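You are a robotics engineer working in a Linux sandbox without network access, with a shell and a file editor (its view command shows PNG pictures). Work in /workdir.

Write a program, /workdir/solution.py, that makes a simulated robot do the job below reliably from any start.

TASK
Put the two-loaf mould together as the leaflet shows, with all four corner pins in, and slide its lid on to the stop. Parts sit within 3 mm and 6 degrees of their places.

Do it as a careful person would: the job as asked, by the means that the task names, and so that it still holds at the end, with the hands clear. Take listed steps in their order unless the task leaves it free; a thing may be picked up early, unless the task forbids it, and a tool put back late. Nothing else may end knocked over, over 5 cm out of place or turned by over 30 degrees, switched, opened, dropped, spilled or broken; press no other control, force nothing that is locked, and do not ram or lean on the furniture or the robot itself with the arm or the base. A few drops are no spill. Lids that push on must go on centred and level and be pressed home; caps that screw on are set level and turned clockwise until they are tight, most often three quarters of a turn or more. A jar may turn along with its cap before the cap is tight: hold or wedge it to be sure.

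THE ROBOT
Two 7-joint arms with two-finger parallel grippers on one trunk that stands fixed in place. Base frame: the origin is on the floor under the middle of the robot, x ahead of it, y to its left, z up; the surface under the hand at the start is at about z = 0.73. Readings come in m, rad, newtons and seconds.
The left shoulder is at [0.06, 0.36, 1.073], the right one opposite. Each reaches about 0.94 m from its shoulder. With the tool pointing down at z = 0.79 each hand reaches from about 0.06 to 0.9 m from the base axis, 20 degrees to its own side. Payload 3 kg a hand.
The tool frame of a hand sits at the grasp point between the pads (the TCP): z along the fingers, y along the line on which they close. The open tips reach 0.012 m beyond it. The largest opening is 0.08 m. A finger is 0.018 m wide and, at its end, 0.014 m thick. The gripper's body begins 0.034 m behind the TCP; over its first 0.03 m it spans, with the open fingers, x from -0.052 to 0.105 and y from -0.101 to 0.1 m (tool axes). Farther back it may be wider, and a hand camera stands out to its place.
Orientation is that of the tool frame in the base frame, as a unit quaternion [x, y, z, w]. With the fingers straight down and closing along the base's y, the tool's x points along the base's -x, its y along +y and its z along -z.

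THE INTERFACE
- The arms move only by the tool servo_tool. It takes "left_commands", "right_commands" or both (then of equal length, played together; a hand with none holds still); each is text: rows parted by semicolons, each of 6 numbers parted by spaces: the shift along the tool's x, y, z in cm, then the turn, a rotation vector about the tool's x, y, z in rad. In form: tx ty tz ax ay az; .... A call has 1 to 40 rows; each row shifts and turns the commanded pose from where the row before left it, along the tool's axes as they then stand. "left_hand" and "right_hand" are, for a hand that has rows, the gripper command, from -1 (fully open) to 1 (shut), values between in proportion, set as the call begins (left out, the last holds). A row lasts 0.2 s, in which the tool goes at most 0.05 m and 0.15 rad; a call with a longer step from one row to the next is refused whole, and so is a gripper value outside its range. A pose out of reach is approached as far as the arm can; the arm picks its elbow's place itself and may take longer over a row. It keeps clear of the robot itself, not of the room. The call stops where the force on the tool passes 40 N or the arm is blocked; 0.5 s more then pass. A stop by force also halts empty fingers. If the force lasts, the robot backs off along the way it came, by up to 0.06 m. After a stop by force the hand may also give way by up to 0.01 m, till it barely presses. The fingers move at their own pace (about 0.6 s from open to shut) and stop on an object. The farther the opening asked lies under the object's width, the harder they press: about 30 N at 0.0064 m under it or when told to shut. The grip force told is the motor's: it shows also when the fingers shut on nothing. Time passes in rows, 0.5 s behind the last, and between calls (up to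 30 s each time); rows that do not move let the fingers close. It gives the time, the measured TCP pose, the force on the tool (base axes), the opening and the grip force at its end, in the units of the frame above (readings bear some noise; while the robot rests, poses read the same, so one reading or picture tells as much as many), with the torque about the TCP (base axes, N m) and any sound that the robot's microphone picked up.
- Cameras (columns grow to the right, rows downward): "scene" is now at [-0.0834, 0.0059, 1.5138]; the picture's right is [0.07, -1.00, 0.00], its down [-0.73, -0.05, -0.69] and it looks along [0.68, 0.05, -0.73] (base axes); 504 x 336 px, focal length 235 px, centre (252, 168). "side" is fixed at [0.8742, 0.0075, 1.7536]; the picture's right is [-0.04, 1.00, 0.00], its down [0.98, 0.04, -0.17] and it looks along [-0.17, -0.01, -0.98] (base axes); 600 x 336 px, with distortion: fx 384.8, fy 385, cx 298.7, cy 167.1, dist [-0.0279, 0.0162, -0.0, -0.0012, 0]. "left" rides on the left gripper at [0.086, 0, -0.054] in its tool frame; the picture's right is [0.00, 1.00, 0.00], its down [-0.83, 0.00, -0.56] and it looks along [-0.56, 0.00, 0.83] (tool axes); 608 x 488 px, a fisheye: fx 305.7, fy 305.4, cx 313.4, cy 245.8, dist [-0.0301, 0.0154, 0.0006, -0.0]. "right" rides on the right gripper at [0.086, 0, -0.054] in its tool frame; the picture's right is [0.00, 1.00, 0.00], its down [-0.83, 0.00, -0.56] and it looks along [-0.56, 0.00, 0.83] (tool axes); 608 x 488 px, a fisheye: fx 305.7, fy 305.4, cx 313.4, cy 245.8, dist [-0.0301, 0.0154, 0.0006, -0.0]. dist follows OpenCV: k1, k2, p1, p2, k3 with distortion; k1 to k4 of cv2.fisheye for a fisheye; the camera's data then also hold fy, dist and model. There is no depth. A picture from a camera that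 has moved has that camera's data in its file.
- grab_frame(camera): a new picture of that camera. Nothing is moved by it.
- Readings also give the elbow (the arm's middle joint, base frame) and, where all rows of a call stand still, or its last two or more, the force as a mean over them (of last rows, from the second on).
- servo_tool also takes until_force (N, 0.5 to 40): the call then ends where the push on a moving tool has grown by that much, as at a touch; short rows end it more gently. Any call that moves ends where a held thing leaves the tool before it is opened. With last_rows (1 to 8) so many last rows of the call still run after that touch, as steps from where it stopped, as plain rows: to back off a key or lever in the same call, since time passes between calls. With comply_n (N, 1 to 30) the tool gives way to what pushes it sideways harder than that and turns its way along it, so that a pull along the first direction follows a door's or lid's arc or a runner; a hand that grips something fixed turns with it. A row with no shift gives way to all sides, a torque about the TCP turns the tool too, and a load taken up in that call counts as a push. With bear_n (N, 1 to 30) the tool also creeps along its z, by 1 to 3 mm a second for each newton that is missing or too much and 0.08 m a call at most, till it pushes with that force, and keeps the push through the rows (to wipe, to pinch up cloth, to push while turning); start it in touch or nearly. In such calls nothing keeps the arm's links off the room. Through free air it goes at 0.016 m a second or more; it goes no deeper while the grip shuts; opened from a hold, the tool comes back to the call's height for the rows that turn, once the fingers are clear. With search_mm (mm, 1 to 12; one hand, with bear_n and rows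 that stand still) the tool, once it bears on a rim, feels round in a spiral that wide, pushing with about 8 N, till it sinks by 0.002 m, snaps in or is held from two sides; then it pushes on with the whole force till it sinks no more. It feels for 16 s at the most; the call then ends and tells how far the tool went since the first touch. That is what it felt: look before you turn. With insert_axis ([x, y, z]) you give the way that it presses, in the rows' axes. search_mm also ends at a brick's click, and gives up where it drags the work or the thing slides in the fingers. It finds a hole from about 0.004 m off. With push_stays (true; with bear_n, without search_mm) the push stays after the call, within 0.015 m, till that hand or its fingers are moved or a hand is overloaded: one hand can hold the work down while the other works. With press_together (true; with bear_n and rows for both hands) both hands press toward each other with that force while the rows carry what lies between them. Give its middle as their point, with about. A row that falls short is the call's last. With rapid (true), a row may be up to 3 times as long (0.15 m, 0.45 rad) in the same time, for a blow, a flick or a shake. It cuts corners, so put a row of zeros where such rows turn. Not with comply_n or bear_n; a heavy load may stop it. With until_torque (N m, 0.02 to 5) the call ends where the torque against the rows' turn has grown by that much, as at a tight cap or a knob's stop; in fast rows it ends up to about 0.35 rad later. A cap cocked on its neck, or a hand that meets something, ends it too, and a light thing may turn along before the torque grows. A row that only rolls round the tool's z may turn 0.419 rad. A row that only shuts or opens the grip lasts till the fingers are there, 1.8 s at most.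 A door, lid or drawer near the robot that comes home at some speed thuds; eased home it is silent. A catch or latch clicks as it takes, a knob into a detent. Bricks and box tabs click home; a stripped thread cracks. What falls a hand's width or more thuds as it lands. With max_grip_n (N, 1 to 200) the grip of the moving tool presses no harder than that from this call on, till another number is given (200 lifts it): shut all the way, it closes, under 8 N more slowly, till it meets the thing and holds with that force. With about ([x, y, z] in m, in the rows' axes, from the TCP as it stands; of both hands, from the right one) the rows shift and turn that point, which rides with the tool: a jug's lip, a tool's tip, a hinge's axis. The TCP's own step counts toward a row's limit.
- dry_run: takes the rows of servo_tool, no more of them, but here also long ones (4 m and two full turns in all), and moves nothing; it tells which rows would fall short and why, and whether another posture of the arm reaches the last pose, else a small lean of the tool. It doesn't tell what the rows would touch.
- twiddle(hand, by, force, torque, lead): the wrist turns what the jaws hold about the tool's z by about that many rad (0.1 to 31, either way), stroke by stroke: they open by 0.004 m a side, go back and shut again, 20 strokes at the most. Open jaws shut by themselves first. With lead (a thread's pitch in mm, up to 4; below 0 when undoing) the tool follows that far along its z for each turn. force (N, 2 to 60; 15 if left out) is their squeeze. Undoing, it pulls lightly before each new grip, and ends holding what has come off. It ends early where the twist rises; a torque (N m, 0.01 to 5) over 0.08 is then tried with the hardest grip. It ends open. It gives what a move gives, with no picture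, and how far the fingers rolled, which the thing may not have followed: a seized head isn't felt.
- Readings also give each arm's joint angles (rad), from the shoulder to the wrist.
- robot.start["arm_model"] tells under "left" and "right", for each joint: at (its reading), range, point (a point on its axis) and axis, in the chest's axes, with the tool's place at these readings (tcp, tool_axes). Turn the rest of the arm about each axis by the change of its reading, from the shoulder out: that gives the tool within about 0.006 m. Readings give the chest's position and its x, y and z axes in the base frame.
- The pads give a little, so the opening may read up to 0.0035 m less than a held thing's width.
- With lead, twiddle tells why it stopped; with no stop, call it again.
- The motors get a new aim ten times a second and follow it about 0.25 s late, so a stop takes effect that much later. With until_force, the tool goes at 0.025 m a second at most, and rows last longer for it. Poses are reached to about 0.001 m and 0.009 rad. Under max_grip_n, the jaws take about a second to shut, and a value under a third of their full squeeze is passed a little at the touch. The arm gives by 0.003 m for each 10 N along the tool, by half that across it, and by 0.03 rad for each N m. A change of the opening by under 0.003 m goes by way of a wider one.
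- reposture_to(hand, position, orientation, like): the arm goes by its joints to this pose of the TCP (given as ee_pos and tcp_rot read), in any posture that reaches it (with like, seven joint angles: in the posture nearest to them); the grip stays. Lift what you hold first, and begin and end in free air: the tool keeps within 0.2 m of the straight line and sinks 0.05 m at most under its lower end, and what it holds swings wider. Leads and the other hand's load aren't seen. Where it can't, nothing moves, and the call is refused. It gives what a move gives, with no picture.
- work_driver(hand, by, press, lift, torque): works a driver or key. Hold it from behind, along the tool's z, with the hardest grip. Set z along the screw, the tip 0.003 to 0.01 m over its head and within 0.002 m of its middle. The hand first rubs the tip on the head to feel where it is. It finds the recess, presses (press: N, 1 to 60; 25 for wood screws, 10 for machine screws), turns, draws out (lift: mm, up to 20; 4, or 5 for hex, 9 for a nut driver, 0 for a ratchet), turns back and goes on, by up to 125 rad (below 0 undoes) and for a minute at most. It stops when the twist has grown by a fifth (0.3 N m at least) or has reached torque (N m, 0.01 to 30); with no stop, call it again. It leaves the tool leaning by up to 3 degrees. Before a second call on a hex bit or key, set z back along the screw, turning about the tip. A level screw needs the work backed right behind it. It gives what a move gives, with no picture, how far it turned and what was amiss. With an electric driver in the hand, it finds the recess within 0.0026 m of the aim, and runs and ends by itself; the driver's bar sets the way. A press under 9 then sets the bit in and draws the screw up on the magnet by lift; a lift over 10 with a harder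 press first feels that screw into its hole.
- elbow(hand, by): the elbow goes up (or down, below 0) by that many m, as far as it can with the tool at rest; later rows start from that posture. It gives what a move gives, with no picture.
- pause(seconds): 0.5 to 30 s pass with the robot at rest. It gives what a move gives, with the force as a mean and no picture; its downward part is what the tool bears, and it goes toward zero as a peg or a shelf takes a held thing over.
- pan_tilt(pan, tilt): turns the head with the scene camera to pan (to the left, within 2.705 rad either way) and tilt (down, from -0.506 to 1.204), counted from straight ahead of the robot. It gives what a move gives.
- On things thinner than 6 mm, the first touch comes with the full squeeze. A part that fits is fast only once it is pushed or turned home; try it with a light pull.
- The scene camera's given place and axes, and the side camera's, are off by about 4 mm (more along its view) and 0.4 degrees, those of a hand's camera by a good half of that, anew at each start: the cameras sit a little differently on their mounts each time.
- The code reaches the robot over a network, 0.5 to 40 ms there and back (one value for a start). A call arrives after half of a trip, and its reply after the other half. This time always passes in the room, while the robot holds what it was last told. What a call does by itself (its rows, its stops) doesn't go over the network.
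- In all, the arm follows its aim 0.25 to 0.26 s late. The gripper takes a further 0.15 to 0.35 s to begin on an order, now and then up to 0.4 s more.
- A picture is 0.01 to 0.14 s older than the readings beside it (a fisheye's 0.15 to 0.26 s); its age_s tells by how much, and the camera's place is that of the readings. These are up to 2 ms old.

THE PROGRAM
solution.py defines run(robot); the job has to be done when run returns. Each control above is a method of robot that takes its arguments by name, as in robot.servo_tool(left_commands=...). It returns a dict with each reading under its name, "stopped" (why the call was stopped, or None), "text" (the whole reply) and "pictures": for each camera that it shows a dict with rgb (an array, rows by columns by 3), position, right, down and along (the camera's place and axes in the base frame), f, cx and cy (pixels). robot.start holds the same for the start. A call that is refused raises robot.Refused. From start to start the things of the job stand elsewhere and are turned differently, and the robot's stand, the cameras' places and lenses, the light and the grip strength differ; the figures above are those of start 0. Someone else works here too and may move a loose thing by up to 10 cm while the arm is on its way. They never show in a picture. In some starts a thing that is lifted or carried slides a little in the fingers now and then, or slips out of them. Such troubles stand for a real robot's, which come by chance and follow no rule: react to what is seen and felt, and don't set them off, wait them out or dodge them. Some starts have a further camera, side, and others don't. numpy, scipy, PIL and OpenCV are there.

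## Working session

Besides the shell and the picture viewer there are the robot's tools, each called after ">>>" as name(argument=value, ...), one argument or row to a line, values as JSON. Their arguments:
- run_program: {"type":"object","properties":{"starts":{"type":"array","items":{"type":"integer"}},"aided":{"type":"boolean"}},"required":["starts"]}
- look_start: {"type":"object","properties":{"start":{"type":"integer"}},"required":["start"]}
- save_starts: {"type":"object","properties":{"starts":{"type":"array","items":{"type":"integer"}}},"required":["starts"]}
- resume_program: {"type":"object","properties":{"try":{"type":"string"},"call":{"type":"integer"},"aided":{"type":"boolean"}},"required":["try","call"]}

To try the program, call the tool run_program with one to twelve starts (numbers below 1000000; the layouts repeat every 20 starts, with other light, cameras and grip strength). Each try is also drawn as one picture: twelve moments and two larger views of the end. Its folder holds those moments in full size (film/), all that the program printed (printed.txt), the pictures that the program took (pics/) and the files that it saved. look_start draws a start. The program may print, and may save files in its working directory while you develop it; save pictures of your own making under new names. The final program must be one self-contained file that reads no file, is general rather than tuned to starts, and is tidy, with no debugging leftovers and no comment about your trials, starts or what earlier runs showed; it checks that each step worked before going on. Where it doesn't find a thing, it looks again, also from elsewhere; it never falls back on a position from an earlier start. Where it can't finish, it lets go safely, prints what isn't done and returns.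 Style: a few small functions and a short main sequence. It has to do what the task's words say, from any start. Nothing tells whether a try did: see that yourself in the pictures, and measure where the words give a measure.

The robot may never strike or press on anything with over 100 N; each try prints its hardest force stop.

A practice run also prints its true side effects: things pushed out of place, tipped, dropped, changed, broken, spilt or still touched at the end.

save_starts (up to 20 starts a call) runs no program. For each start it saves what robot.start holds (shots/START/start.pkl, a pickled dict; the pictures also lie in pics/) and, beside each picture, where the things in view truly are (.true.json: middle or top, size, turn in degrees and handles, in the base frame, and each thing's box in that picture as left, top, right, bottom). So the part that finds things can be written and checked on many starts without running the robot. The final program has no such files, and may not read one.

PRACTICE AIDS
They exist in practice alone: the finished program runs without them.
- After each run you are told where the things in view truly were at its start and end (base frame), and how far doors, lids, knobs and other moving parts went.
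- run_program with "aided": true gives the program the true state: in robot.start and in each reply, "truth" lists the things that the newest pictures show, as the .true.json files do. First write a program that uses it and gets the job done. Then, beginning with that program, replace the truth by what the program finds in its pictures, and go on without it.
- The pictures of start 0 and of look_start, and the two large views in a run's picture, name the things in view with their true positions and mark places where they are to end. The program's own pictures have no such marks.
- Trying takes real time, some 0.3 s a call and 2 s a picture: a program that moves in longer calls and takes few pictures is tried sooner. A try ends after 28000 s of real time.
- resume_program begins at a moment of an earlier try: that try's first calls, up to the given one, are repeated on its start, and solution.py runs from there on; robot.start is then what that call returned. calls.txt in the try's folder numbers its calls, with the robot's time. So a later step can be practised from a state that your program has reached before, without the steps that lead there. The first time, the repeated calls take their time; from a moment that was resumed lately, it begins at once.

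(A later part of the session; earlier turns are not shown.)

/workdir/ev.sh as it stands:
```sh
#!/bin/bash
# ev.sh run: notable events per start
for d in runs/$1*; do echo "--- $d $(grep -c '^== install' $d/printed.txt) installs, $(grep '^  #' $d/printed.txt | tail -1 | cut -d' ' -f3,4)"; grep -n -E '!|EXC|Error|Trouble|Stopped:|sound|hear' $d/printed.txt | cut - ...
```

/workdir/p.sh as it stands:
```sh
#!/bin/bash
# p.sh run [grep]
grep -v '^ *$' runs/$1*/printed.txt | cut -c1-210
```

>>> run_program(
  starts=[2,10,11,12,16,17,18,19,20,22,26,29],
  aided=true,
)

```text
start 2: the program ran to its end; ended at 502 s after 287 calls; force stops 0; side effects: none; picture: runs/017_start2/film.png
truly, at the start (base frame, m): black mould base middle [0.816, -0.109, 0.738], turned -95.0 degrees; black sliding lid middle [0.659, -0.098, 0.747], turned -82.0 degrees; long mould side middle [0.737, 0.211, 0.776], turned -13.0 degrees; short mould end middle [0.629, 0.163, 0.775], turned -13.0 degrees; long mould side middle [0.747, 0.254, 0.776], turned -13.0 degrees; short mould end middle [0.813, 0.121, 0.775], turned -13.0 degrees; copper divider middle [0.723, 0.15, 0.769], turned -13.0 degrees; brass corner pin middle [0.717, -0.327, 0.771], turned -82.0 degrees; brass corner pin middle [0.762, -0.321, 0.771], turned -82.0 degrees; brass corner pin middle [0.806, -0.315, 0.771], turned -82.0 degrees; brass corner pin middle [0.851, -0.309, 0.771], turned -82.0 degrees; slotted holder middle [0.733, 0.194, 0.745], turned -13.0 degrees; red press bar middle [0.75, 0.338, 0.76], turned 0.0 degrees; pin holder middle [0.784, -0.318, 0.752], turned 8.0 degrees; grey clamp plate middle [0.75, 0.406, 0.76], turned 0.0 degrees; white nozzle middle [0.657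, 0.48, 0.75], turned -90.0 degrees
truly, at the end (base frame, m): black mould base middle [0.632, -0.066, 0.738], turned -90.0 degrees; black sliding lid middle [0.634, -0.066, 0.825], turned -90.0 degrees; long mould side middle [0.671, -0.065, 0.776], turned 90.0 degrees; short mould end middle [0.632, 0.048, 0.775], turned -180.0 degrees; long mould side middle [0.594, -0.065, 0.776], turned -90.0 degrees; short mould end middle [0.633, -0.179, 0.775], turned 0.0 degrees; copper divider middle [0.632, -0.066, 0.78], turned 0.0 degrees; brass corner pin middle [0.666, 0.052, 0.77], turned 0.0 degrees; brass corner pin middle [0.599, 0.052, 0.77], turned 0.0 degrees; brass corner pin middle [0.666, -0.183, 0.77], turned 0.0 degrees; brass corner pin middle [0.599, -0.183, 0.77], turned 0.0 degrees; white nozzle middle [0.657, 0.48, 0.75], turned -90.0 degrees; grey clamp plate middle [0.75, 0.406, 0.76], turned 0.0 degrees; red press bar middle [0.75, 0.338, 0.76], turned 0.0 degrees; ribbed drying board middle [0.75, 0.44, 0.742], turned -90.0 degrees; brass thumb nut middle [0.765, 0.48, 0.75], turned -90.0 degrees

start 10: the program ran to its end; ended at 187 s after 122 calls; force stops 0; side effects: none; picture: runs/017_start10/film.png
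truly, at the start (base frame, m): black mould base middle [0.815, -0.081, 0.738], turned -97.0 degrees; black sliding lid middle [0.647, -0.115, 0.747], turned -94.0 degrees; long mould side middle [0.811, 0.193, 0.776], turned 5.0 degrees; short mould end middle [0.723, 0.116, 0.775], turned 5.0 degrees; long mould side middle [0.808, 0.237, 0.776], turned 5.0 degrees; short mould end middle [0.911, 0.131, 0.775], turned 5.0 degrees; copper divider middle [0.816, 0.131, 0.769], turned 5.0 degrees; brass corner pin middle [0.621, -0.279, 0.771], turned -102.0 degrees; brass corner pin middle [0.665, -0.288, 0.771], turned -102.0 degrees; brass corner pin middle [0.709, -0.297, 0.771], turned -102.0 degrees; brass corner pin middle [0.753, -0.306, 0.771], turned -102.0 degrees; pin holder middle [0.687, -0.292, 0.752], turned -12.0 degrees; white nozzle middle [0.657, 0.535, 0.75], turned -90.0 degrees; white nozzle middle [0.657, 0.48, 0.75], turned -90.0 degrees; steel barrel middle [0.78, 0.925, 0.776], turned -90.0 degrees; brass thumb nut middle [0.765, 0.48, 0.75], turned -90.0 degrees
truly, at the end (base frame, m): black mould base middle [0.778, -0.079, 0.738], turned -101.0 degrees; black sliding lid middle [0.655, -0.046, 0.747], turned -93.0 degrees; long mould side middle [0.811, 0.193, 0.776], turned 5.0 degrees; short mould end middle [0.723, 0.116, 0.775], turned 5.0 degrees; long mould side middle [0.808, 0.237, 0.776], turned 5.0 degrees; short mould end middle [0.911, 0.131, 0.775], turned 5.0 degrees; copper divider middle [0.816, 0.131, 0.769], turned 5.0 degrees; brass corner pin middle [0.621, -0.279, 0.771], turned -102.0 degrees; brass corner pin middle [0.665, -0.288, 0.771], turned -102.0 degrees; brass corner pin middle [0.709, -0.297, 0.771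], turned -102.0 degrees; brass corner pin middle [0.753, -0.306, 0.771], turned -102.0 degrees; white nozzle middle [0.657, 0.48, 0.75], turned -90.0 degrees; white nozzle middle [0.657, 0.535, 0.75], turned -90.0 degrees; pin holder middle [0.687, -0.292, 0.752], turned -12.0 degrees; grey clamp plate middle [0.75, 0.406, 0.76], turned 0.0 degrees; red press bar middle [0.75, 0.338, 0.76], turned 0.0 degrees

start 11: the program ran to its end; ended at 478 s after 273 calls; force stops 0; side effects: none; picture: runs/017_start11/film.png
truly, at the start (base frame, m): black mould base middle [0.84, -0.095, 0.738], turned -74.0 degrees; black sliding lid middle [0.643, -0.118, 0.747], turned -80.0 degrees; long mould side middle [0.746, 0.222, 0.776], turned 1.0 degrees; short mould end middle [0.654, 0.151, 0.775], turned 1.0 degrees; long mould side middle [0.746, 0.266, 0.776], turned 1.0 degrees; short mould end middle [0.842, 0.154, 0.775], turned 1.0 degrees; copper divider middle [0.748, 0.16, 0.769], turned 1.0 degrees; brass corner pin middle [0.628, -0.33, 0.771], turned -89.0 degrees; brass corner pin middle [0.673, -0.33, 0.771], turned -89.0 degrees; brass corner pin middle [0.718, -0.329, 0.771], turned -89.0 degrees; brass corner pin middle [0.763, -0.329, 0.771], turned -89.0 degrees; slotted holder middle [0.747, 0.205, 0.745], turned 1.0 degrees; pin holder middle [0.695, -0.33, 0.752], turned 1.0 degrees; red press bar middle [0.75, 0.338, 0.76], turned 0.0 degrees; grey clamp plate middle [0.75, 0.406, 0.76], turned 0.0 degrees; white nozzle middle [0.657, 0.48, 0.75], turned -90.0 degrees
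truly, at the end (base frame, m): black mould base middle [0.631, -0.038, 0.738], turned -90.0 degrees; black sliding lid middle [0.632, -0.038, 0.825], turned -90.0 degrees; long mould side middle [0.67, -0.038, 0.776], turned 90.0 degrees; short mould end middle [0.63, 0.076, 0.775], turned -180.0 degrees; long mould side middle [0.592, -0.038, 0.776], turned -90.0 degrees; short mould end middle [0.631, -0.152, 0.775], turned 0.0 degrees; copper divider middle [0.631, -0.039, 0.78], turned 0.0 degrees; brass corner pin middle [0.664, 0.08, 0.77], turned 1.0 degrees; brass corner pin middle [0.597, 0.08, 0.77], turned 0.0 degrees; brass corner pin middle [0.665, -0.156, 0.77], turned 1.0 degrees; brass corner pin middle [0.598, -0.156, 0.77], turned 1.0 degrees; white nozzle middle [0.657, 0.48, 0.75], turned -90.0 degrees; pin holder middle [0.695, -0.33, 0.752], turned 0.0 degrees; white nozzle middle [0.657, 0.535, 0.75], turned -90.0 degrees; grey clamp plate middle [0.75, 0.406, 0.76], turned 0.0 degrees; red press bar middle [0.75, 0.338, 0.76], turned 0.0 degrees

start 12: the program ran to its end; ended at 496 s after 277 calls; force stops 0; side effects: none; picture: runs/017_start12/film.png
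truly, at the start (base frame, m): black mould base middle [0.811, -0.074, 0.738], turned -94.0 degrees; black sliding lid middle [0.658, -0.075, 0.747], turned -95.0 degrees; long mould side middle [0.81, 0.219, 0.776], turned 6.0 degrees; short mould end middle [0.723, 0.14, 0.775], turned 6.0 degrees; long mould side middle [0.805, 0.263, 0.776], turned 6.0 degrees; short mould end middle [0.91, 0.158, 0.775], turned 6.0 degrees; copper divider middle [0.816, 0.157, 0.769], turned 6.0 degrees; brass corner pin middle [0.756, -0.278, 0.771], turned -100.0 degrees; brass corner pin middle [0.8, -0.286, 0.771], turned -100.0 degrees; brass corner pin middle [0.845, -0.294, 0.771], turned -100.0 degrees; brass corner pin middle [0.889, -0.301, 0.771], turned -100.0 degrees; red press bar middle [0.75, 0.338, 0.76], turned 0.0 degrees; grey clamp plate middle [0.75, 0.406, 0.76], turned 0.0 degrees; slotted holder middle [0.811, 0.202, 0.745], turned 6.0 degrees; white nozzle middle [0.657, 0.48, 0.75], turned -90.0 degrees; ribbed drying board middle [0.75, 0.44, 0.742], turned -90.0 degrees
truly, at the end (base frame, m): black mould base middle [0.632, -0.044, 0.738], turned -90.0 degrees; black sliding lid middle [0.634, -0.043, 0.825], turned -90.0 degrees; long mould side middle [0.671, -0.043, 0.776], turned 90.0 degrees; short mould end middle [0.633, 0.07, 0.775], turned 180.0 degrees; long mould side middle [0.594, -0.043, 0.776], turned -90.0 degrees; short mould end middle [0.632, -0.157, 0.775], turned 0.0 degrees; copper divider middle [0.632, -0.044, 0.78], turned 0.0 degrees; brass corner pin middle [0.667, 0.074, 0.77], turned 0.0 degrees; brass corner pin middle [0.599, 0.074, 0.77], turned 0.0 degrees; brass corner pin middle [0.666, -0.161, 0.77],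 turned 0.0 degrees; brass corner pin middle [0.598, -0.161, 0.77], turned 0.0 degrees; white nozzle middle [0.657, 0.48, 0.75], turned -90.0 degrees; white nozzle middle [0.657, 0.535, 0.75], turned -90.0 degrees; grey clamp plate middle [0.75, 0.406, 0.76], turned 0.0 degrees; red press bar middle [0.75, 0.338, 0.76], turned 0.0 degrees; ribbed drying board middle [0.75, 0.44, 0.742], turned -90.0 degrees

start 16: the program ran to its end; ended at 485 s after 281 calls; force stops 0; side effects: none; picture: runs/017_start16/film.png
truly, at the start (base frame, m): black mould base middle [0.81, -0.072, 0.738], turned -95.0 degrees; black sliding lid middle [0.657, -0.099, 0.747], turned -89.0 degrees; long mould side middle [0.782, 0.205, 0.776], turned -5.0 degrees; short mould end middle [0.683, 0.143, 0.775], turned -5.0 degrees; long mould side middle [0.786, 0.249, 0.776], turned -5.0 degrees; short mould end middle [0.87, 0.127, 0.775], turned -5.0 degrees; copper divider middle [0.777, 0.143, 0.769], turned -5.0 degrees; brass corner pin middle [0.756, -0.264, 0.771], turned -92.0 degrees; brass corner pin middle [0.801, -0.266, 0.771], turned -92.0 degrees; brass corner pin middle [0.846, -0.267, 0.771], turned -92.0 degrees; brass corner pin middle [0.891, -0.268, 0.771], turned -92.0 degrees; pin holder middle [0.824, -0.266, 0.752], turned -2.0 degrees; white nozzle middle [0.657, 0.535, 0.75], turned -90.0 degrees
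truly, at the end (base frame, m): black mould base middle [0.632, -0.056, 0.738], turned -90.0 degrees; black sliding lid middle [0.634, -0.055, 0.825], turned -90.0 degrees; long mould side middle [0.671, -0.055, 0.776], turned 90.0 degrees; short mould end middle [0.633, 0.058, 0.775], turned 180.0 degrees; long mould side middle [0.594, -0.055, 0.776], turned -90.0 degrees; short mould end middle [0.632, -0.169, 0.775], turned 0.0 degrees; copper divider middle [0.633, -0.056, 0.78], turned 0.0 degrees; brass corner pin middle [0.667, 0.062, 0.77], turned 0.0 degrees; brass corner pin middle [0.599, 0.063, 0.77], turned 0.0 degrees; brass corner pin middle [0.666, -0.173, 0.77], turned 0.0 degrees; brass corner pin middle [0.598, -0.173, 0.77], turned 0.0 degrees; white nozzle middle [0.657, 0.48, 0.75], turned -90.0 degrees; white nozzle middle [0.657, 0.535, 0.75], turned -90.0 degrees; grey clamp plate middle [0.75, 0.406, 0.76], turned 0.0 degrees; red press bar middle [0.75, 0.338, 0.76], turned 0.0 degrees; ribbed drying board middle [0.75, 0.44, 0.742], turned -90.0 degrees

start 17: the program ran to its end; ended at 472 s after 265 calls; force stops 0; side effects: none; picture: runs/017_start17/film.png
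truly, at the start (base frame, m): black mould base middle [0.83, -0.083, 0.738], turned -89.0 degrees; black sliding lid middle [0.632, -0.04, 0.747], turned -94.0 degrees; long mould side middle [0.753, 0.22, 0.776], turned -7.0 degrees; short mould end middle [0.651, 0.162, 0.775], turned -7.0 degrees; long mould side middle [0.759, 0.263, 0.776], turned -7.0 degrees; short mould end middle [0.838, 0.138, 0.775], turned -7.0 degrees; copper divider middle [0.746, 0.158, 0.769], turned -7.0 degrees; brass corner pin middle [0.672, -0.327, 0.771], turned -92.0 degrees; brass corner pin middle [0.717, -0.329, 0.771], turned -92.0 degrees; brass corner pin middle [0.762, -0.331, 0.771], turned -92.0 degrees; brass corner pin middle [0.807, -0.332, 0.771], turned -92.0 degrees; pin holder middle [0.74, -0.33, 0.752], turned -2.0 degrees; slotted holder middle [0.751, 0.203, 0.745], turned -7.0 degrees; red press bar middle [0.75, 0.338, 0.76], turned 0.0 degrees; grey clamp plate middle [0.75, 0.406, 0.76], turned 0.0 degrees; white nozzle middle [0.657, 0.48, 0.75], turned -90.0 degrees
truly, at the end (base frame, m): black mould base middle [0.632, -0.053, 0.738], turned -90.0 degrees; black sliding lid middle [0.631, -0.053, 0.825], turned -90.0 degrees; long mould side middle [0.671, -0.052, 0.776], turned 90.0 degrees; short mould end middle [0.632, 0.061, 0.775], turned -180.0 degrees; long mould side middle [0.593, -0.052, 0.776], turned -90.0 degrees; short mould end middle [0.632, -0.166, 0.775], turned 0.0 degrees; copper divider middle [0.632, -0.053, 0.78], turned 0.0 degrees; brass corner pin middle [0.666, 0.065, 0.77], turned 0.0 degrees; brass corner pin middle [0.598, 0.065, 0.77], turned 0.0 degrees; brass corner pin middle [0.666, -0.17, 0.77], turned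 1.0 degrees; brass corner pin middle [0.599, -0.17, 0.77], turned 0.0 degrees; white nozzle middle [0.657, 0.48, 0.75], turned -90.0 degrees; white nozzle middle [0.657, 0.535, 0.75], turned -90.0 degrees; grey clamp plate middle [0.75, 0.406, 0.76], turned 0.0 degrees; red press bar middle [0.75, 0.338, 0.76], turned 0.0 degrees; pin holder middle [0.739, -0.33, 0.752], turned -2.0 degrees

start 18: the program ran to its end; ended at 467 s after 270 calls; force stops 0; side effects: none; picture: runs/017_start18/film.png
truly, at the start (base frame, m): black mould base middle [0.837, -0.052, 0.738], turned -90.0 degrees; black sliding lid middle [0.656, -0.032, 0.747], turned -107.0 degrees; long mould side middle [0.737, 0.215, 0.776], turned -4.0 degrees; short mould end middle [0.638, 0.152, 0.775], turned -4.0 degrees; long mould side middle [0.74, 0.259, 0.776], turned -4.0 degrees; short mould end middle [0.826, 0.139, 0.775], turned -4.0 degrees; copper divider middle [0.733, 0.154, 0.769], turned -4.0 degrees; brass corner pin middle [0.672, -0.292, 0.771], turned -82.0 degrees; brass corner pin middle [0.716, -0.286, 0.771], turned -82.0 degrees; brass corner pin middle [0.761, -0.28, 0.771], turned -82.0 degrees; brass corner pin middle [0.805, -0.274, 0.771], turned -82.0 degrees; pin holder middle [0.739, -0.283, 0.752], turned 8.0 degrees; slotted holder middle [0.736, 0.198, 0.745], turned -4.0 degrees; red press bar middle [0.75, 0.338, 0.76], turned 0.0 degrees; grey clamp plate middle [0.75, 0.406, 0.76], turned 0.0 degrees; white nozzle middle [0.657, 0.48, 0.75], turned -90.0 degrees
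truly, at the end (base frame, m): black mould base middle [0.631, -0.042, 0.738], turned -90.0 degrees; black sliding lid middle [0.632, -0.041, 0.825], turned -89.0 degrees; long mould side middle [0.67, -0.041, 0.776], turned 90.0 degrees; short mould end middle [0.63, 0.072, 0.775], turned -179.0 degrees; long mould side middle [0.592, -0.042, 0.776], turned -90.0 degrees; short mould end middle [0.632, -0.155, 0.775], turned 1.0 degrees; copper divider middle [0.63, -0.042, 0.78], turned 1.0 degrees; brass corner pin middle [0.664, 0.076, 0.77], turned 1.0 degrees; brass corner pin middle [0.595, 0.075, 0.77], turned 1.0 degrees; brass corner pin middle [0.666, -0.159, 0.77], turned 0.0 degrees; brass corner pin middle [0.598, -0.16, 0.77], turned 0.0 degrees; white nozzle middle [0.657, 0.48, 0.75], turned -90.0 degrees; white nozzle middle [0.657, 0.535, 0.75], turned -90.0 degrees; grey clamp plate middle [0.75, 0.406, 0.76], turned 0.0 degrees; red press bar middle [0.75, 0.338, 0.76], turned 0.0 degrees; ribbed drying board middle [0.75, 0.44, 0.742], turned -90.0 degrees

start 19: the program ran to its end; ended at 493 s after 296 calls; force stops 0; side effects: none; picture: runs/017_start19/film.png
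truly, at the start (base frame, m): black mould base middle [0.833, -0.086, 0.738], turned -71.0 degrees; black sliding lid middle [0.655, -0.095, 0.747], turned -84.0 degrees; long mould side middle [0.721, 0.216, 0.776], turned -4.0 degrees; short mould end middle [0.622, 0.152, 0.775], turned -4.0 degrees; long mould side middle [0.724, 0.26, 0.776], turned -4.0 degrees; short mould end middle [0.81, 0.139, 0.775], turned -4.0 degrees; copper divider middle [0.717, 0.154, 0.769], turned -4.0 degrees; brass corner pin middle [0.663, -0.322, 0.771], turned -92.0 degrees; brass corner pin middle [0.708, -0.323, 0.771], turned -92.0 degrees; brass corner pin middle [0.753, -0.325, 0.771], turned -92.0 degrees; brass corner pin middle [0.798, -0.327, 0.771], turned -92.0 degrees; slotted holder middle [0.72, 0.199, 0.745], turned -4.0 degrees; red press bar middle [0.75, 0.338, 0.76], turned 0.0 degrees; pin holder middle [0.73, -0.324, 0.752], turned -2.0 degrees; grey clamp plate middle [0.75, 0.406, 0.76], turned 0.0 degrees; white nozzle middle [0.657, 0.48, 0.75], turned -90.0 degrees
truly, at the end (base frame, m): black mould base middle [0.635, -0.05, 0.738], turned -90.0 degrees; black sliding lid middle [0.635, -0.05, 0.825], turned -90.0 degrees; long mould side middle [0.674, -0.05, 0.776], turned 90.0 degrees; short mould end middle [0.634, 0.064, 0.775], turned -180.0 degrees; long mould side middle [0.596, -0.049, 0.776], turned -90.0 degrees; short mould end middle [0.635, -0.163, 0.775], turned 0.0 degrees; copper divider middle [0.635, -0.05, 0.78], turned 0.0 degrees; brass corner pin middle [0.668, 0.068, 0.77], turned 0.0 degrees; brass corner pin middle [0.601, 0.068, 0.77], turned 0.0 degrees; brass corner pin middle [0.668, -0.167, 0.77], turned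 0.0 degrees; brass corner pin middle [0.601, -0.167, 0.77], turned -1.0 degrees; white nozzle middle [0.657, 0.48, 0.75], turned -90.0 degrees; white nozzle middle [0.657, 0.535, 0.75], turned -90.0 degrees; grey clamp plate middle [0.75, 0.406, 0.76], turned 0.0 degrees; pin holder middle [0.73, -0.324, 0.752], turned -2.0 degrees; red press bar middle [0.75, 0.338, 0.76], turned 0.0 degrees

start 20: the program ran to its end; ended at 513 s after 309 calls; force stops 0; side effects: none; picture: runs/017_start20/film.png
truly, at the start (base frame, m): black mould base middle [0.834, -0.066, 0.738], turned -82.0 degrees; black sliding lid middle [0.628, -0.111, 0.747], turned -88.0 degrees; long mould side middle [0.738, 0.199, 0.776], turned -6.0 degrees; short mould end middle [0.637, 0.14, 0.775], turned -6.0 degrees; long mould side middle [0.743, 0.243, 0.776], turned -6.0 degrees; short mould end middle [0.824, 0.119, 0.775], turned -6.0 degrees; copper divider middle [0.731, 0.138, 0.769], turned -6.0 degrees; brass corner pin middle [0.703, -0.278, 0.771], turned -89.0 degrees; brass corner pin middle [0.748, -0.277, 0.771], turned -89.0 degrees; brass corner pin middle [0.793, -0.276, 0.771], turned -89.0 degrees; brass corner pin middle [0.838, -0.275, 0.771], turned -89.0 degrees; pin holder middle [0.771, -0.277, 0.752], turned 1.0 degrees; slotted holder middle [0.736, 0.182, 0.745], turned -6.0 degrees; red press bar middle [0.75, 0.338, 0.76], turned 0.0 degrees; grey clamp plate middle [0.75, 0.406, 0.76], turned 0.0 degrees; white nozzle middle [0.657, 0.48, 0.75], turned -90.0 degrees
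truly, at the end (base frame, m): black mould base middle [0.632, -0.061, 0.738], turned -90.0 degrees; black sliding lid middle [0.632, -0.061, 0.825], turned -90.0 degrees; long mould side middle [0.671, -0.06, 0.776], turned 90.0 degrees; short mould end middle [0.632, 0.053, 0.775], turned 180.0 degrees; long mould side middle [0.593, -0.06, 0.776], turned -90.0 degrees; short mould end middle [0.632, -0.174, 0.775], turned 0.0 degrees; copper divider middle [0.632, -0.061, 0.78], turned 0.0 degrees; brass corner pin middle [0.666, 0.057, 0.77], turned 0.0 degrees; brass corner pin middle [0.599, 0.057, 0.77], turned 0.0 degrees; brass corner pin middle [0.666, -0.178, 0.77], turned -1.0 degrees; brass corner pin middle [0.598, -0.178, 0.77], turned -1.0 degrees; white nozzle middle [0.657, 0.48, 0.75], turned -90.0 degrees; white nozzle middle [0.657, 0.535, 0.75], turned -90.0 degrees; grey clamp plate middle [0.75, 0.406, 0.76], turned 0.0 degrees; red press bar middle [0.75, 0.338, 0.76], turned 0.0 degrees; ribbed drying board middle [0.75, 0.44, 0.742], turned -90.0 degrees

start 22: the program ran to its end; ended at 502 s after 295 calls; force stops 0; side effects: none; picture: runs/017_start22/film.png
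truly, at the start (base frame, m): black mould base middle [0.816, -0.109, 0.738], turned -95.0 degrees; black sliding lid middle [0.659, -0.098, 0.747], turned -82.0 degrees; long mould side middle [0.737, 0.211, 0.776], turned -13.0 degrees; short mould end middle [0.629, 0.163, 0.775], turned -13.0 degrees; long mould side middle [0.747, 0.254, 0.776], turned -13.0 degrees; short mould end middle [0.813, 0.121, 0.775], turned -13.0 degrees; copper divider middle [0.723, 0.15, 0.769], turned -13.0 degrees; brass corner pin middle [0.717, -0.327, 0.771], turned -82.0 degrees; brass corner pin middle [0.762, -0.321, 0.771], turned -82.0 degrees; brass corner pin middle [0.806, -0.315, 0.771], turned -82.0 degrees; brass corner pin middle [0.851, -0.309, 0.771], turned -82.0 degrees; slotted holder middle [0.733, 0.194, 0.745], turned -13.0 degrees; pin holder middle [0.784, -0.318, 0.752], turned 8.0 degrees; red press bar middle [0.75, 0.338, 0.76], turned 0.0 degrees; grey clamp plate middle [0.75, 0.406, 0.76], turned 0.0 degrees; white nozzle middle [0.657, 0.48, 0.75], turned -90.0 degrees
truly, at the end (base frame, m): black mould base middle [0.633, -0.068, 0.738], turned -90.0 degrees; black sliding lid middle [0.635, -0.067, 0.825], turned -90.0 degrees; long mould side middle [0.672, -0.068, 0.776], turned 90.0 degrees; short mould end middle [0.634, 0.046, 0.775], turned 180.0 degrees; long mould side middle [0.595, -0.067, 0.776], turned -90.0 degrees; short mould end middle [0.633, -0.181, 0.775], turned 0.0 degrees; copper divider middle [0.633, -0.068, 0.78], turned 0.0 degrees; brass corner pin middle [0.668, 0.049, 0.77], turned 0.0 degrees; brass corner pin middle [0.6, 0.05, 0.77], turned 0.0 degrees; brass corner pin middle [0.667, -0.185, 0.77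], turned -1.0 degrees; brass corner pin middle [0.599, -0.185, 0.77], turned 15.0 degrees; grey clamp plate middle [0.75, 0.406, 0.76], turned 0.0 degrees; red press bar middle [0.75, 0.338, 0.76], turned 0.0 degrees; ribbed drying board middle [0.75, 0.44, 0.742], turned -90.0 degrees; brass thumb nut middle [0.765, 0.48, 0.75], turned -90.0 degrees; pin holder middle [0.784, -0.318, 0.752], turned 8.0 degrees

start 26: the program ran to its end; ended at 485 s after 280 calls; force stops 0; side effects: none; picture: runs/017_start26/film.png
truly, at the start (base frame, m): black mould base middle [0.8, -0.091, 0.738], turned -91.0 degrees; black sliding lid middle [0.642, -0.104, 0.747], turned -92.0 degrees; long mould side middle [0.812, 0.232, 0.776], turned 4.0 degrees; short mould end middle [0.723, 0.155, 0.775], turned 4.0 degrees; long mould side middle [0.809, 0.276, 0.776], turned 4.0 degrees; short mould end middle [0.911, 0.169, 0.775], turned 4.0 degrees; copper divider middle [0.817, 0.17, 0.769], turned 4.0 degrees; brass corner pin middle [0.63, -0.309, 0.771], turned -84.0 degrees; brass corner pin middle [0.675, -0.304, 0.771], turned -84.0 degrees; brass corner pin middle [0.72, -0.3, 0.771], turned -84.0 degrees; brass corner pin middle [0.764, -0.295, 0.771], turned -84.0 degrees; pin holder middle [0.697, -0.302, 0.752], turned 6.0 degrees; red press bar middle [0.75, 0.338, 0.76], turned 0.0 degrees; white nozzle middle [0.657, 0.48, 0.75], turned -90.0 degrees; grey clamp plate middle [0.75, 0.406, 0.76], turned 0.0 degrees
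truly, at the end (base frame, m): black mould base middle [0.631, -0.037, 0.738], turned -90.0 degrees; black sliding lid middle [0.632, -0.037, 0.825], turned -90.0 degrees; long mould side middle [0.67, -0.036, 0.776], turned 90.0 degrees; short mould end middle [0.63, 0.077, 0.775], turned -180.0 degrees; long mould side middle [0.592, -0.037, 0.776], turned -90.0 degrees; short mould end middle [0.632, -0.15, 0.775], turned 0.0 degrees; copper divider middle [0.631, -0.037, 0.78], turned 0.0 degrees; brass corner pin middle [0.664, 0.081, 0.77], turned 0.0 degrees; brass corner pin middle [0.596, 0.081, 0.77], turned 1.0 degrees; brass corner pin middle [0.666, -0.154, 0.77], turned 1.0 degrees; brass corner pin middle [0.598, -0.154, 0.77], turned 1.0 degrees; white nozzle middle [0.657, 0.48, 0.75], turned -90.0 degrees; white nozzle middle [0.657, 0.535, 0.75], turned -90.0 degrees; pin holder middle [0.697, -0.302, 0.752], turned 6.0 degrees; grey clamp plate middle [0.75, 0.406, 0.76], turned 0.0 degrees; red press bar middle [0.75, 0.338, 0.76], turned 0.0 degrees

start 29: the program ran to its end; ended at 486 s after 289 calls; force stops 0; side effects: none; picture: runs/017_start29/film.png
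truly, at the start (base frame, m): black mould base middle [0.816, -0.075, 0.738], turned -84.0 degrees; black sliding lid middle [0.63, -0.051, 0.747], turned -93.0 degrees; long mould side middle [0.746, 0.208, 0.776], turned 12.0 degrees; short mould end middle [0.669, 0.121, 0.775], turned 12.0 degrees; long mould side middle [0.738, 0.251, 0.776], turned 12.0 degrees; short mould end middle [0.853, 0.159, 0.775], turned 12.0 degrees; copper divider middle [0.759, 0.148, 0.769], turned 12.0 degrees; brass corner pin middle [0.719, -0.298, 0.771], turned -78.0 degrees; brass corner pin middle [0.763, -0.289, 0.771], turned -78.0 degrees; brass corner pin middle [0.807, -0.28, 0.771], turned -78.0 degrees; brass corner pin middle [0.851, -0.271, 0.771], turned -78.0 degrees; pin holder middle [0.785, -0.285, 0.752], turned 12.0 degrees; red press bar middle [0.75, 0.338, 0.76], turned 0.0 degrees; slotted holder middle [0.75, 0.192, 0.745], turned 12.0 degrees; grey clamp plate middle [0.75, 0.406, 0.76], turned 0.0 degrees; white nozzle middle [0.657, 0.48, 0.75], turned -90.0 degrees
truly, at the end (base frame, m): black mould base middle [0.631, -0.066, 0.738], turned -90.0 degrees; black sliding lid middle [0.629, -0.066, 0.825], turned -89.0 degrees; long mould side middle [0.67, -0.065, 0.776], turned 90.0 degrees; short mould end middle [0.63, 0.048, 0.775], turned -179.0 degrees; long mould side middle [0.592, -0.066, 0.776], turned -90.0 degrees; short mould end middle [0.632, -0.179, 0.775], turned 0.0 degrees; copper divider middle [0.631, -0.066, 0.78], turned 0.0 degrees; brass corner pin middle [0.664, 0.052, 0.77], turned 1.0 degrees; brass corner pin middle [0.597, 0.051, 0.77], turned 0.0 degrees; brass corner pin middle [0.666, -0.183, 0.77], turned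 1.0 degrees; brass corner pin middle [0.598, -0.184, 0.77], turned 1.0 degrees; white nozzle middle [0.657, 0.48, 0.75], turned -90.0 degrees; white nozzle middle [0.657, 0.535, 0.75], turned -90.0 degrees; grey clamp plate middle [0.75, 0.406, 0.76], turned 0.0 degrees; red press bar middle [0.75, 0.338, 0.76], turned 0.0 degrees; ribbed drying board middle [0.75, 0.44, 0.742], turned -90.0 degrees
```

```bash
cd /workdir; ./ev.sh 017 8; ./p.sh 017_start10 | sed -n 18,80p | cut -c1-180
```

```text
--- runs/017_start10 0 installs, #122 t187/448
80:  !TROUBLE the base was not found
111:  !TROUBLE the base was not found
142:  !TROUBLE the base was not found
173:  !TROUBLE the base was not found
204:  !TROUBLE the base was not found
235:  !TROUBLE the base was not found
236:Stopped: the base was not found. Not in place: near side, far side, left end, right end, pin 1, pin 2, pin 3, pin 4, divider, lid
242:  #119 t180/439 l [654.4 -44.9 897.6 -3.0 -14.2 0.1] e[0.0 0.1 0.1|0.0 0.0 0.0] F[-0.6 0.2 0.0] T[-0.01 0.01 0.02] w61.8 g0  heard: thud
--- runs/017_start11 10 installs, #273 t478/938
--- runs/017_start12 10 installs, #277 t496/1082
--- runs/017_start16 10 installs, #281 t485/1066
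--- runs/017_start17 10 installs, #265 t472/1061
--- runs/017_start18 10 installs, #270 t466/1013
385:  !SLID pin 4 [  1.12  -0.33 -15.79  -0.07  -0.01  -0.  ]
--- runs/017_start19 10 installs, #296 t493/1024
--- runs/017_start2 10 installs, #287 t502/1155
155:  !TROUBLE the left hand was stopped on its way
--- runs/017_start20 10 installs, #309 t513/1141
--- runs/017_start22 10 installs, #295 t502/1046
384:  !TROUBLE the pin 4 did not come along
--- runs/017_start26 10 installs, #280 t485/1068
224:  !SLID right end [ 1.07 -0.09 -3.25  0.   -0.    0.36]
--- runs/017_start29 10 installs, #289 t486/1128
180:  !SLID left end [  0.15  -0.08 -27.43  -0.12  -0.     0.07]
  #5 t12/20 l [692.2 139.9 978.8 0.0 0.1 0.2] e[2.2 -0.1 -1.2|0.0 0.1 0.2] F[-0.3 0.2 0.0] T[-0.01 0.02 -0.03] w80.0 g0 
  shot 1 left #7
    refine rack 0.79 [-0.33 -1.05  0.    0.    0.   -0.37] -> [811.76 175.93   4.63]
    refine rack 0.29 [0.27 2.1  0.   0.   0.   1.83] -> [809.27 170.1    1.83]
    refine rack 0.31 [-1.14 -0.28  0.    0.    0.   -0.47] -> [807.92 167.53   9.53]
    refine rack 0.19 [ 1.66  0.08  0.    0.    0.   -0.77] -> [816.59 174.51  14.23]
== make_room
  #8 t20/33 l [647.8 -113.6 912.5 -3.7 -14.3 -0.2] e[0.2 2.4 2.5|0.0 -0.3 -0.2] F[0.0 -0.4 0.5] T[0.02 0.04 0.02] w62.1 g0 
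  #9 t24/40 l [643.5 -116.7 817.8 -3.7 -14.1 -0.4] e[-4.1 -0.7 0.3|0.0 -0.1 -0.4] F[0.2 -0.8 -0.9] T[0.02 0.01 -0.01] w62.1 g0 
  shot 2 left #11
    refine lid 0.73 [-0.58 -0.63  0.    0.    0.   -0.04] -> [ 647.06 -115.36  -93.72]
  #12 t28/46 l [644.2 -116.4 786.4 -4.0 -14.1 0.3] e[-2.9 -1.0 -1.1|-0.2 -0.1 0.3] F[-0.5 0.3 -0.4] T[-0.02 -0.02 0.03] w62.1 g0 
  #13 t28/47 l [645.4 -116.3 786.3 -3.7 -14.1 -0.4] e[-1.7 -0.9 -1.2|0.1 -0.1 -0.4] F[-0.5 -0.4 0.8] T[0.00 -0.02 -0.02] w62.1 g0 
  #14 t29/48 l [646.3 -115.6 786.2 -3.8 -13.5 0.2] e[-0.8 -0.2 -1.3|-0.1 0.5 0.2] F[-0.3 0.0 0.5] T[0.01 0.01 -0.03] w62.1 g0 
  #15 t30/49 l [647.1 -115.5 788.5 -3.8 -14.1 0.2] e[0.0 -0.1 1.0|-0.1 -0.1 0.2] F[-0.6 0.5 0.1] T[0.00 0.00 -0.01] w62.1 g0 
  #16 t32/51 l [647.4 -114.8 758.3 -3.8 -14.1 0.2] e[0.3 0.6 0.8|-0.1 -0.1 0.2] F[-0.7 -0.1 -0.2] T[-0.02 0.01 -0.04] w62.1 g0 
  #17 t34/54 l [647.2 -114.8 757.9 -3.6 -14.1 -0.1] e[0.1 0.6 0.4|0.2 -0.1 -0.1] F[0.1 0.8 -0.3] T[-0.13 0.02 -0.03] w44.0 g21 
  #18 t35/57 l [647.3 -115.6 803.1 -3.5 -14.1 -0.3] e[0.2 -0.2 0.6|0.2 -0.1 -0.3] F[-0.2 -0.4 -2.4] T[-0.03 -0.02 0.03] w44.0 g21 
  #19 t38/63 l [657.0 229.4 912.9 -0.1 -14.1 0.0] e[-3.1 -0.6 2.9|-0.1 0.0 0.0] F[0.5 -0.6 -3.7] T[0.05 0.02 0.02] w44.0 g21 
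  #20 t39/67 l [663.7 230.0 887.7 -0.0 -14.1 0.1] e[3.6 0.0 -2.2|-0.0 0.0 0.1] F[0.0 -0.5 -3.2] T[0.03 0.02 -0.01] w44.0 g21 
  #21 t43/75 r [787.6 -73.5 909.2 -6.9 -15.3 -0.1] e[2.0 3.4 -0.8|0.0 -0.3 -0.1] F[-0.8 1.3 -0.3] T[-0.01 -0.01 0.00] w60.0 g0 
  #22 t49/87 r [784.6 -76.7 810.3 -7.0 -14.9 0.2] e[-1.0 0.2 4.3|-0.0 0.1 0.2] F[-0.1 0.6 0.5] T[-0.01 0.04 0.01] w60.0 g0 
  shot 3 right #24
      TRUE black sliding lid [664. 230. 877.] yaw -90.0 tilt 0
    refine base 0.83 [ 0.22  0.6   0.    0.    0.   -0.01] -> [815.9  -80.85 -96.97]
  #25 t52/97 r [783.9 -76.6 773.7 -7.0 -14.9 0.2] e[-2.2 0.6 3.7|0.0 0.1 0.2] F[0.0 1.0 0.0] T[-0.01 0.00 -0.02] w60.0 g0 
  #26 t53/98 r [785.8 -77.4 771.6 -7.0 -14.8 0.2] e[-0.3 -0.2 1.6|0.0 0.2 0.2] F[-0.5 -0.2 -0.3] T[0.00 -0.03 0.02] w60.0 g0 
  #27 t54/100 r [786.8 -77.4 771.0 -7.0 -14.9 0.2] e[0.7 -0.2 1.0|0.0 0.1 0.2] F[0.1 -0.5 -0.3] T[-0.04 -0.06 0.00] w60.0 g0 
  #28 t54/101 r [785.9 -77.7 769.8 -6.8 -14.9 -0.3] e[-0.2 -0.5 -0.2|0.2 0.1 -0.3] F[0.4 -0.4 0.6] T[0.00 0.00 0.03] w60.0 g0 
  #29 t55/103 r [785.8 -77.4 769.7 -6.8 -14.9 -0.3] e[-0.3 -0.2 -0.3|0.2 0.1 -0.3] F[0.0 0.0 -0.1] T[0.00 0.00 0.01] w60.0 g0 
  #30 t57/106 r [785.9 -76.2 760.1 -6.8 -14.9 -0.3] e[-0.2 1.0 6.1|0.2 0.1 -0.3] F[0.2 -0.2 0.9] T[0.06 0.00 -0.03] w60.0 g0 stopped in row 5 (right hand): touch
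  #31 t58/111 r [775.1 -77.0 759.2 -6.9 -15.6 -0.1] e[1.9 -1.4 5.1|0.0 -0.6 -0.1] F[1.2 -1.1 7.5] T[-0.29 0.04 0.09] w59.9 g1 
  #32 t62/120 r [590.2 -67.8 754.6 -0.7 -15.3 0.6] e[1.2 -1.7 0.5|-0.7 -0.3 0.6] F[0.4 0.0 -0.2] T[-0.02 -0.03 0.01] w59.9 g0 
  #33 t64/123 r [589.1 -67.2 819.4 -0.7 -15.3 0.6] e[0.1 -1.1 -0.7|-0.7 -0.3 0.6] F[0.7 0.7 -0.3] T[-0.02 0.02 0.04] w59.9 g0 
  shot 4 right #35
      TRUE black mould base [778. -79. 738.] yaw -101.0 tilt 0
    refine base 0.08 [-10.49   8.11   0.     0.     0.   -10.75] -> [ 640.11  -55.63 -100.75]
    refine base 0.15 [ 0.04 -4.69  0.    0.    0.    1.65] -> [ 642.41  -44.14 -100.85]
    refine base 0.05 [-0.39 -3.47  0.    0.    0.   -0.82] -> [ 640.65  -53.13 -100.82]
    refine base 0.21 [-2.07 -1.04  0.    0.    0.    0.71] -> [745.24 -72.93 -96.79]
    refine base 0.17 [ 0.12 -1.56  0.    0.    0.    0.04] -> [ 747.46  -71.83 -104.96]
  #36 t67/132 r [560.1 -66.8 978.2 -0.3 -0.3 0.3] e[-1.9 -0.7 -1.8|-0.3 -0.3 0.3] F[-0.1 0.1 -0.1] T[-0.02 0.02 -0.02] w59.9 g0 
  shot 5 right #38
    refine base 0.06 [-3.43  5.74  0.    0.    0.   -0.98] -> [637.74 -62.68 -90.98]
    refine base 0.24 [4.86 4.99 0.   0.   0.   0.93] -> [ 752.56 -126.1  -104.07]
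    refine base 0.16 [3.18 6.01 0.   0.   0.   0.62] -> [ 753.34 -131.36 -111.88]
    refine base 0.18 [-2.92  3.76  0.    0.    0.   -0.68] -> [ 753.21 -102.89 -100.68]
    refine base 0.14 [0.7  0.32 0.   0.   0.   1.84] -> [ 656.23 -114.85  -95.66]
  #39 t70/141 r [518.6 5.1 978.9 -0.1 -0.1 -0.3] e[-1.4 1.2 -1.1|-0.1 -0.1 -0.3] F[-0.3 -0.8 -0.8] T[-0.01 0.03 0.00] w59.9 g0 
  shot 6 right #41
    refine base 0.09 [-8.54 13.62  0.    0.    0.   -4.89] -> [645.62 -57.58 -94.89]
    refine base 0.22 [ 0.15  3.14  0.    0.    0.   -0.02] -> [ 751.99 -121.07 -105.02]
    refine base 0.41 [-1.61  6.65  0.    0.    0.   -0.75] -> [ 755.83  -74.69 -100.75]
    refine base 0.18 [-2.66  1.37  0.    0.    0.   -3.01] -> [ 750.71 -102.66 -100.51]
    refine base 0.17 [-0.84  4.11  0.    0.    0.    2.43] -> [ 753.11 -117.91 -110.07]
  #42 t73/151 r [521.6 -135.2 980.4 0.2 0.1 0.3] e[1.6 0.9 0.4|0.2 0.1 0.3] F[-0.1 0.5 -0.1] T[0.00 -0.01 -0.01] w59.9 g0 
  shot 7 right #44
    refine base 0.10 [-15.84  12.57   0.     0.     0.    -3.04] -> [644.57 -50.27 -93.04]
    refine base 0.25 [-1.38  2.3   0.    0.    0.    0.59] -> [ 751.58 -122.38 -104.41]
    refine base 0.10 [0.54 4.17 0.   0.   0.   2.  ] -> [ 752.65 -119.22 -110.5 ]
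    refine base 0.10 [-0.12 -0.95  0.    0.    0.   -0.93] -> [ 667.09  -65.83 -100.93]
    refine base 0.05 [ 2.43 -0.47  0.    0.    0.    0.21] -> [589.53  48.46 -89.79]
  !TROUBLE the base was not found
```

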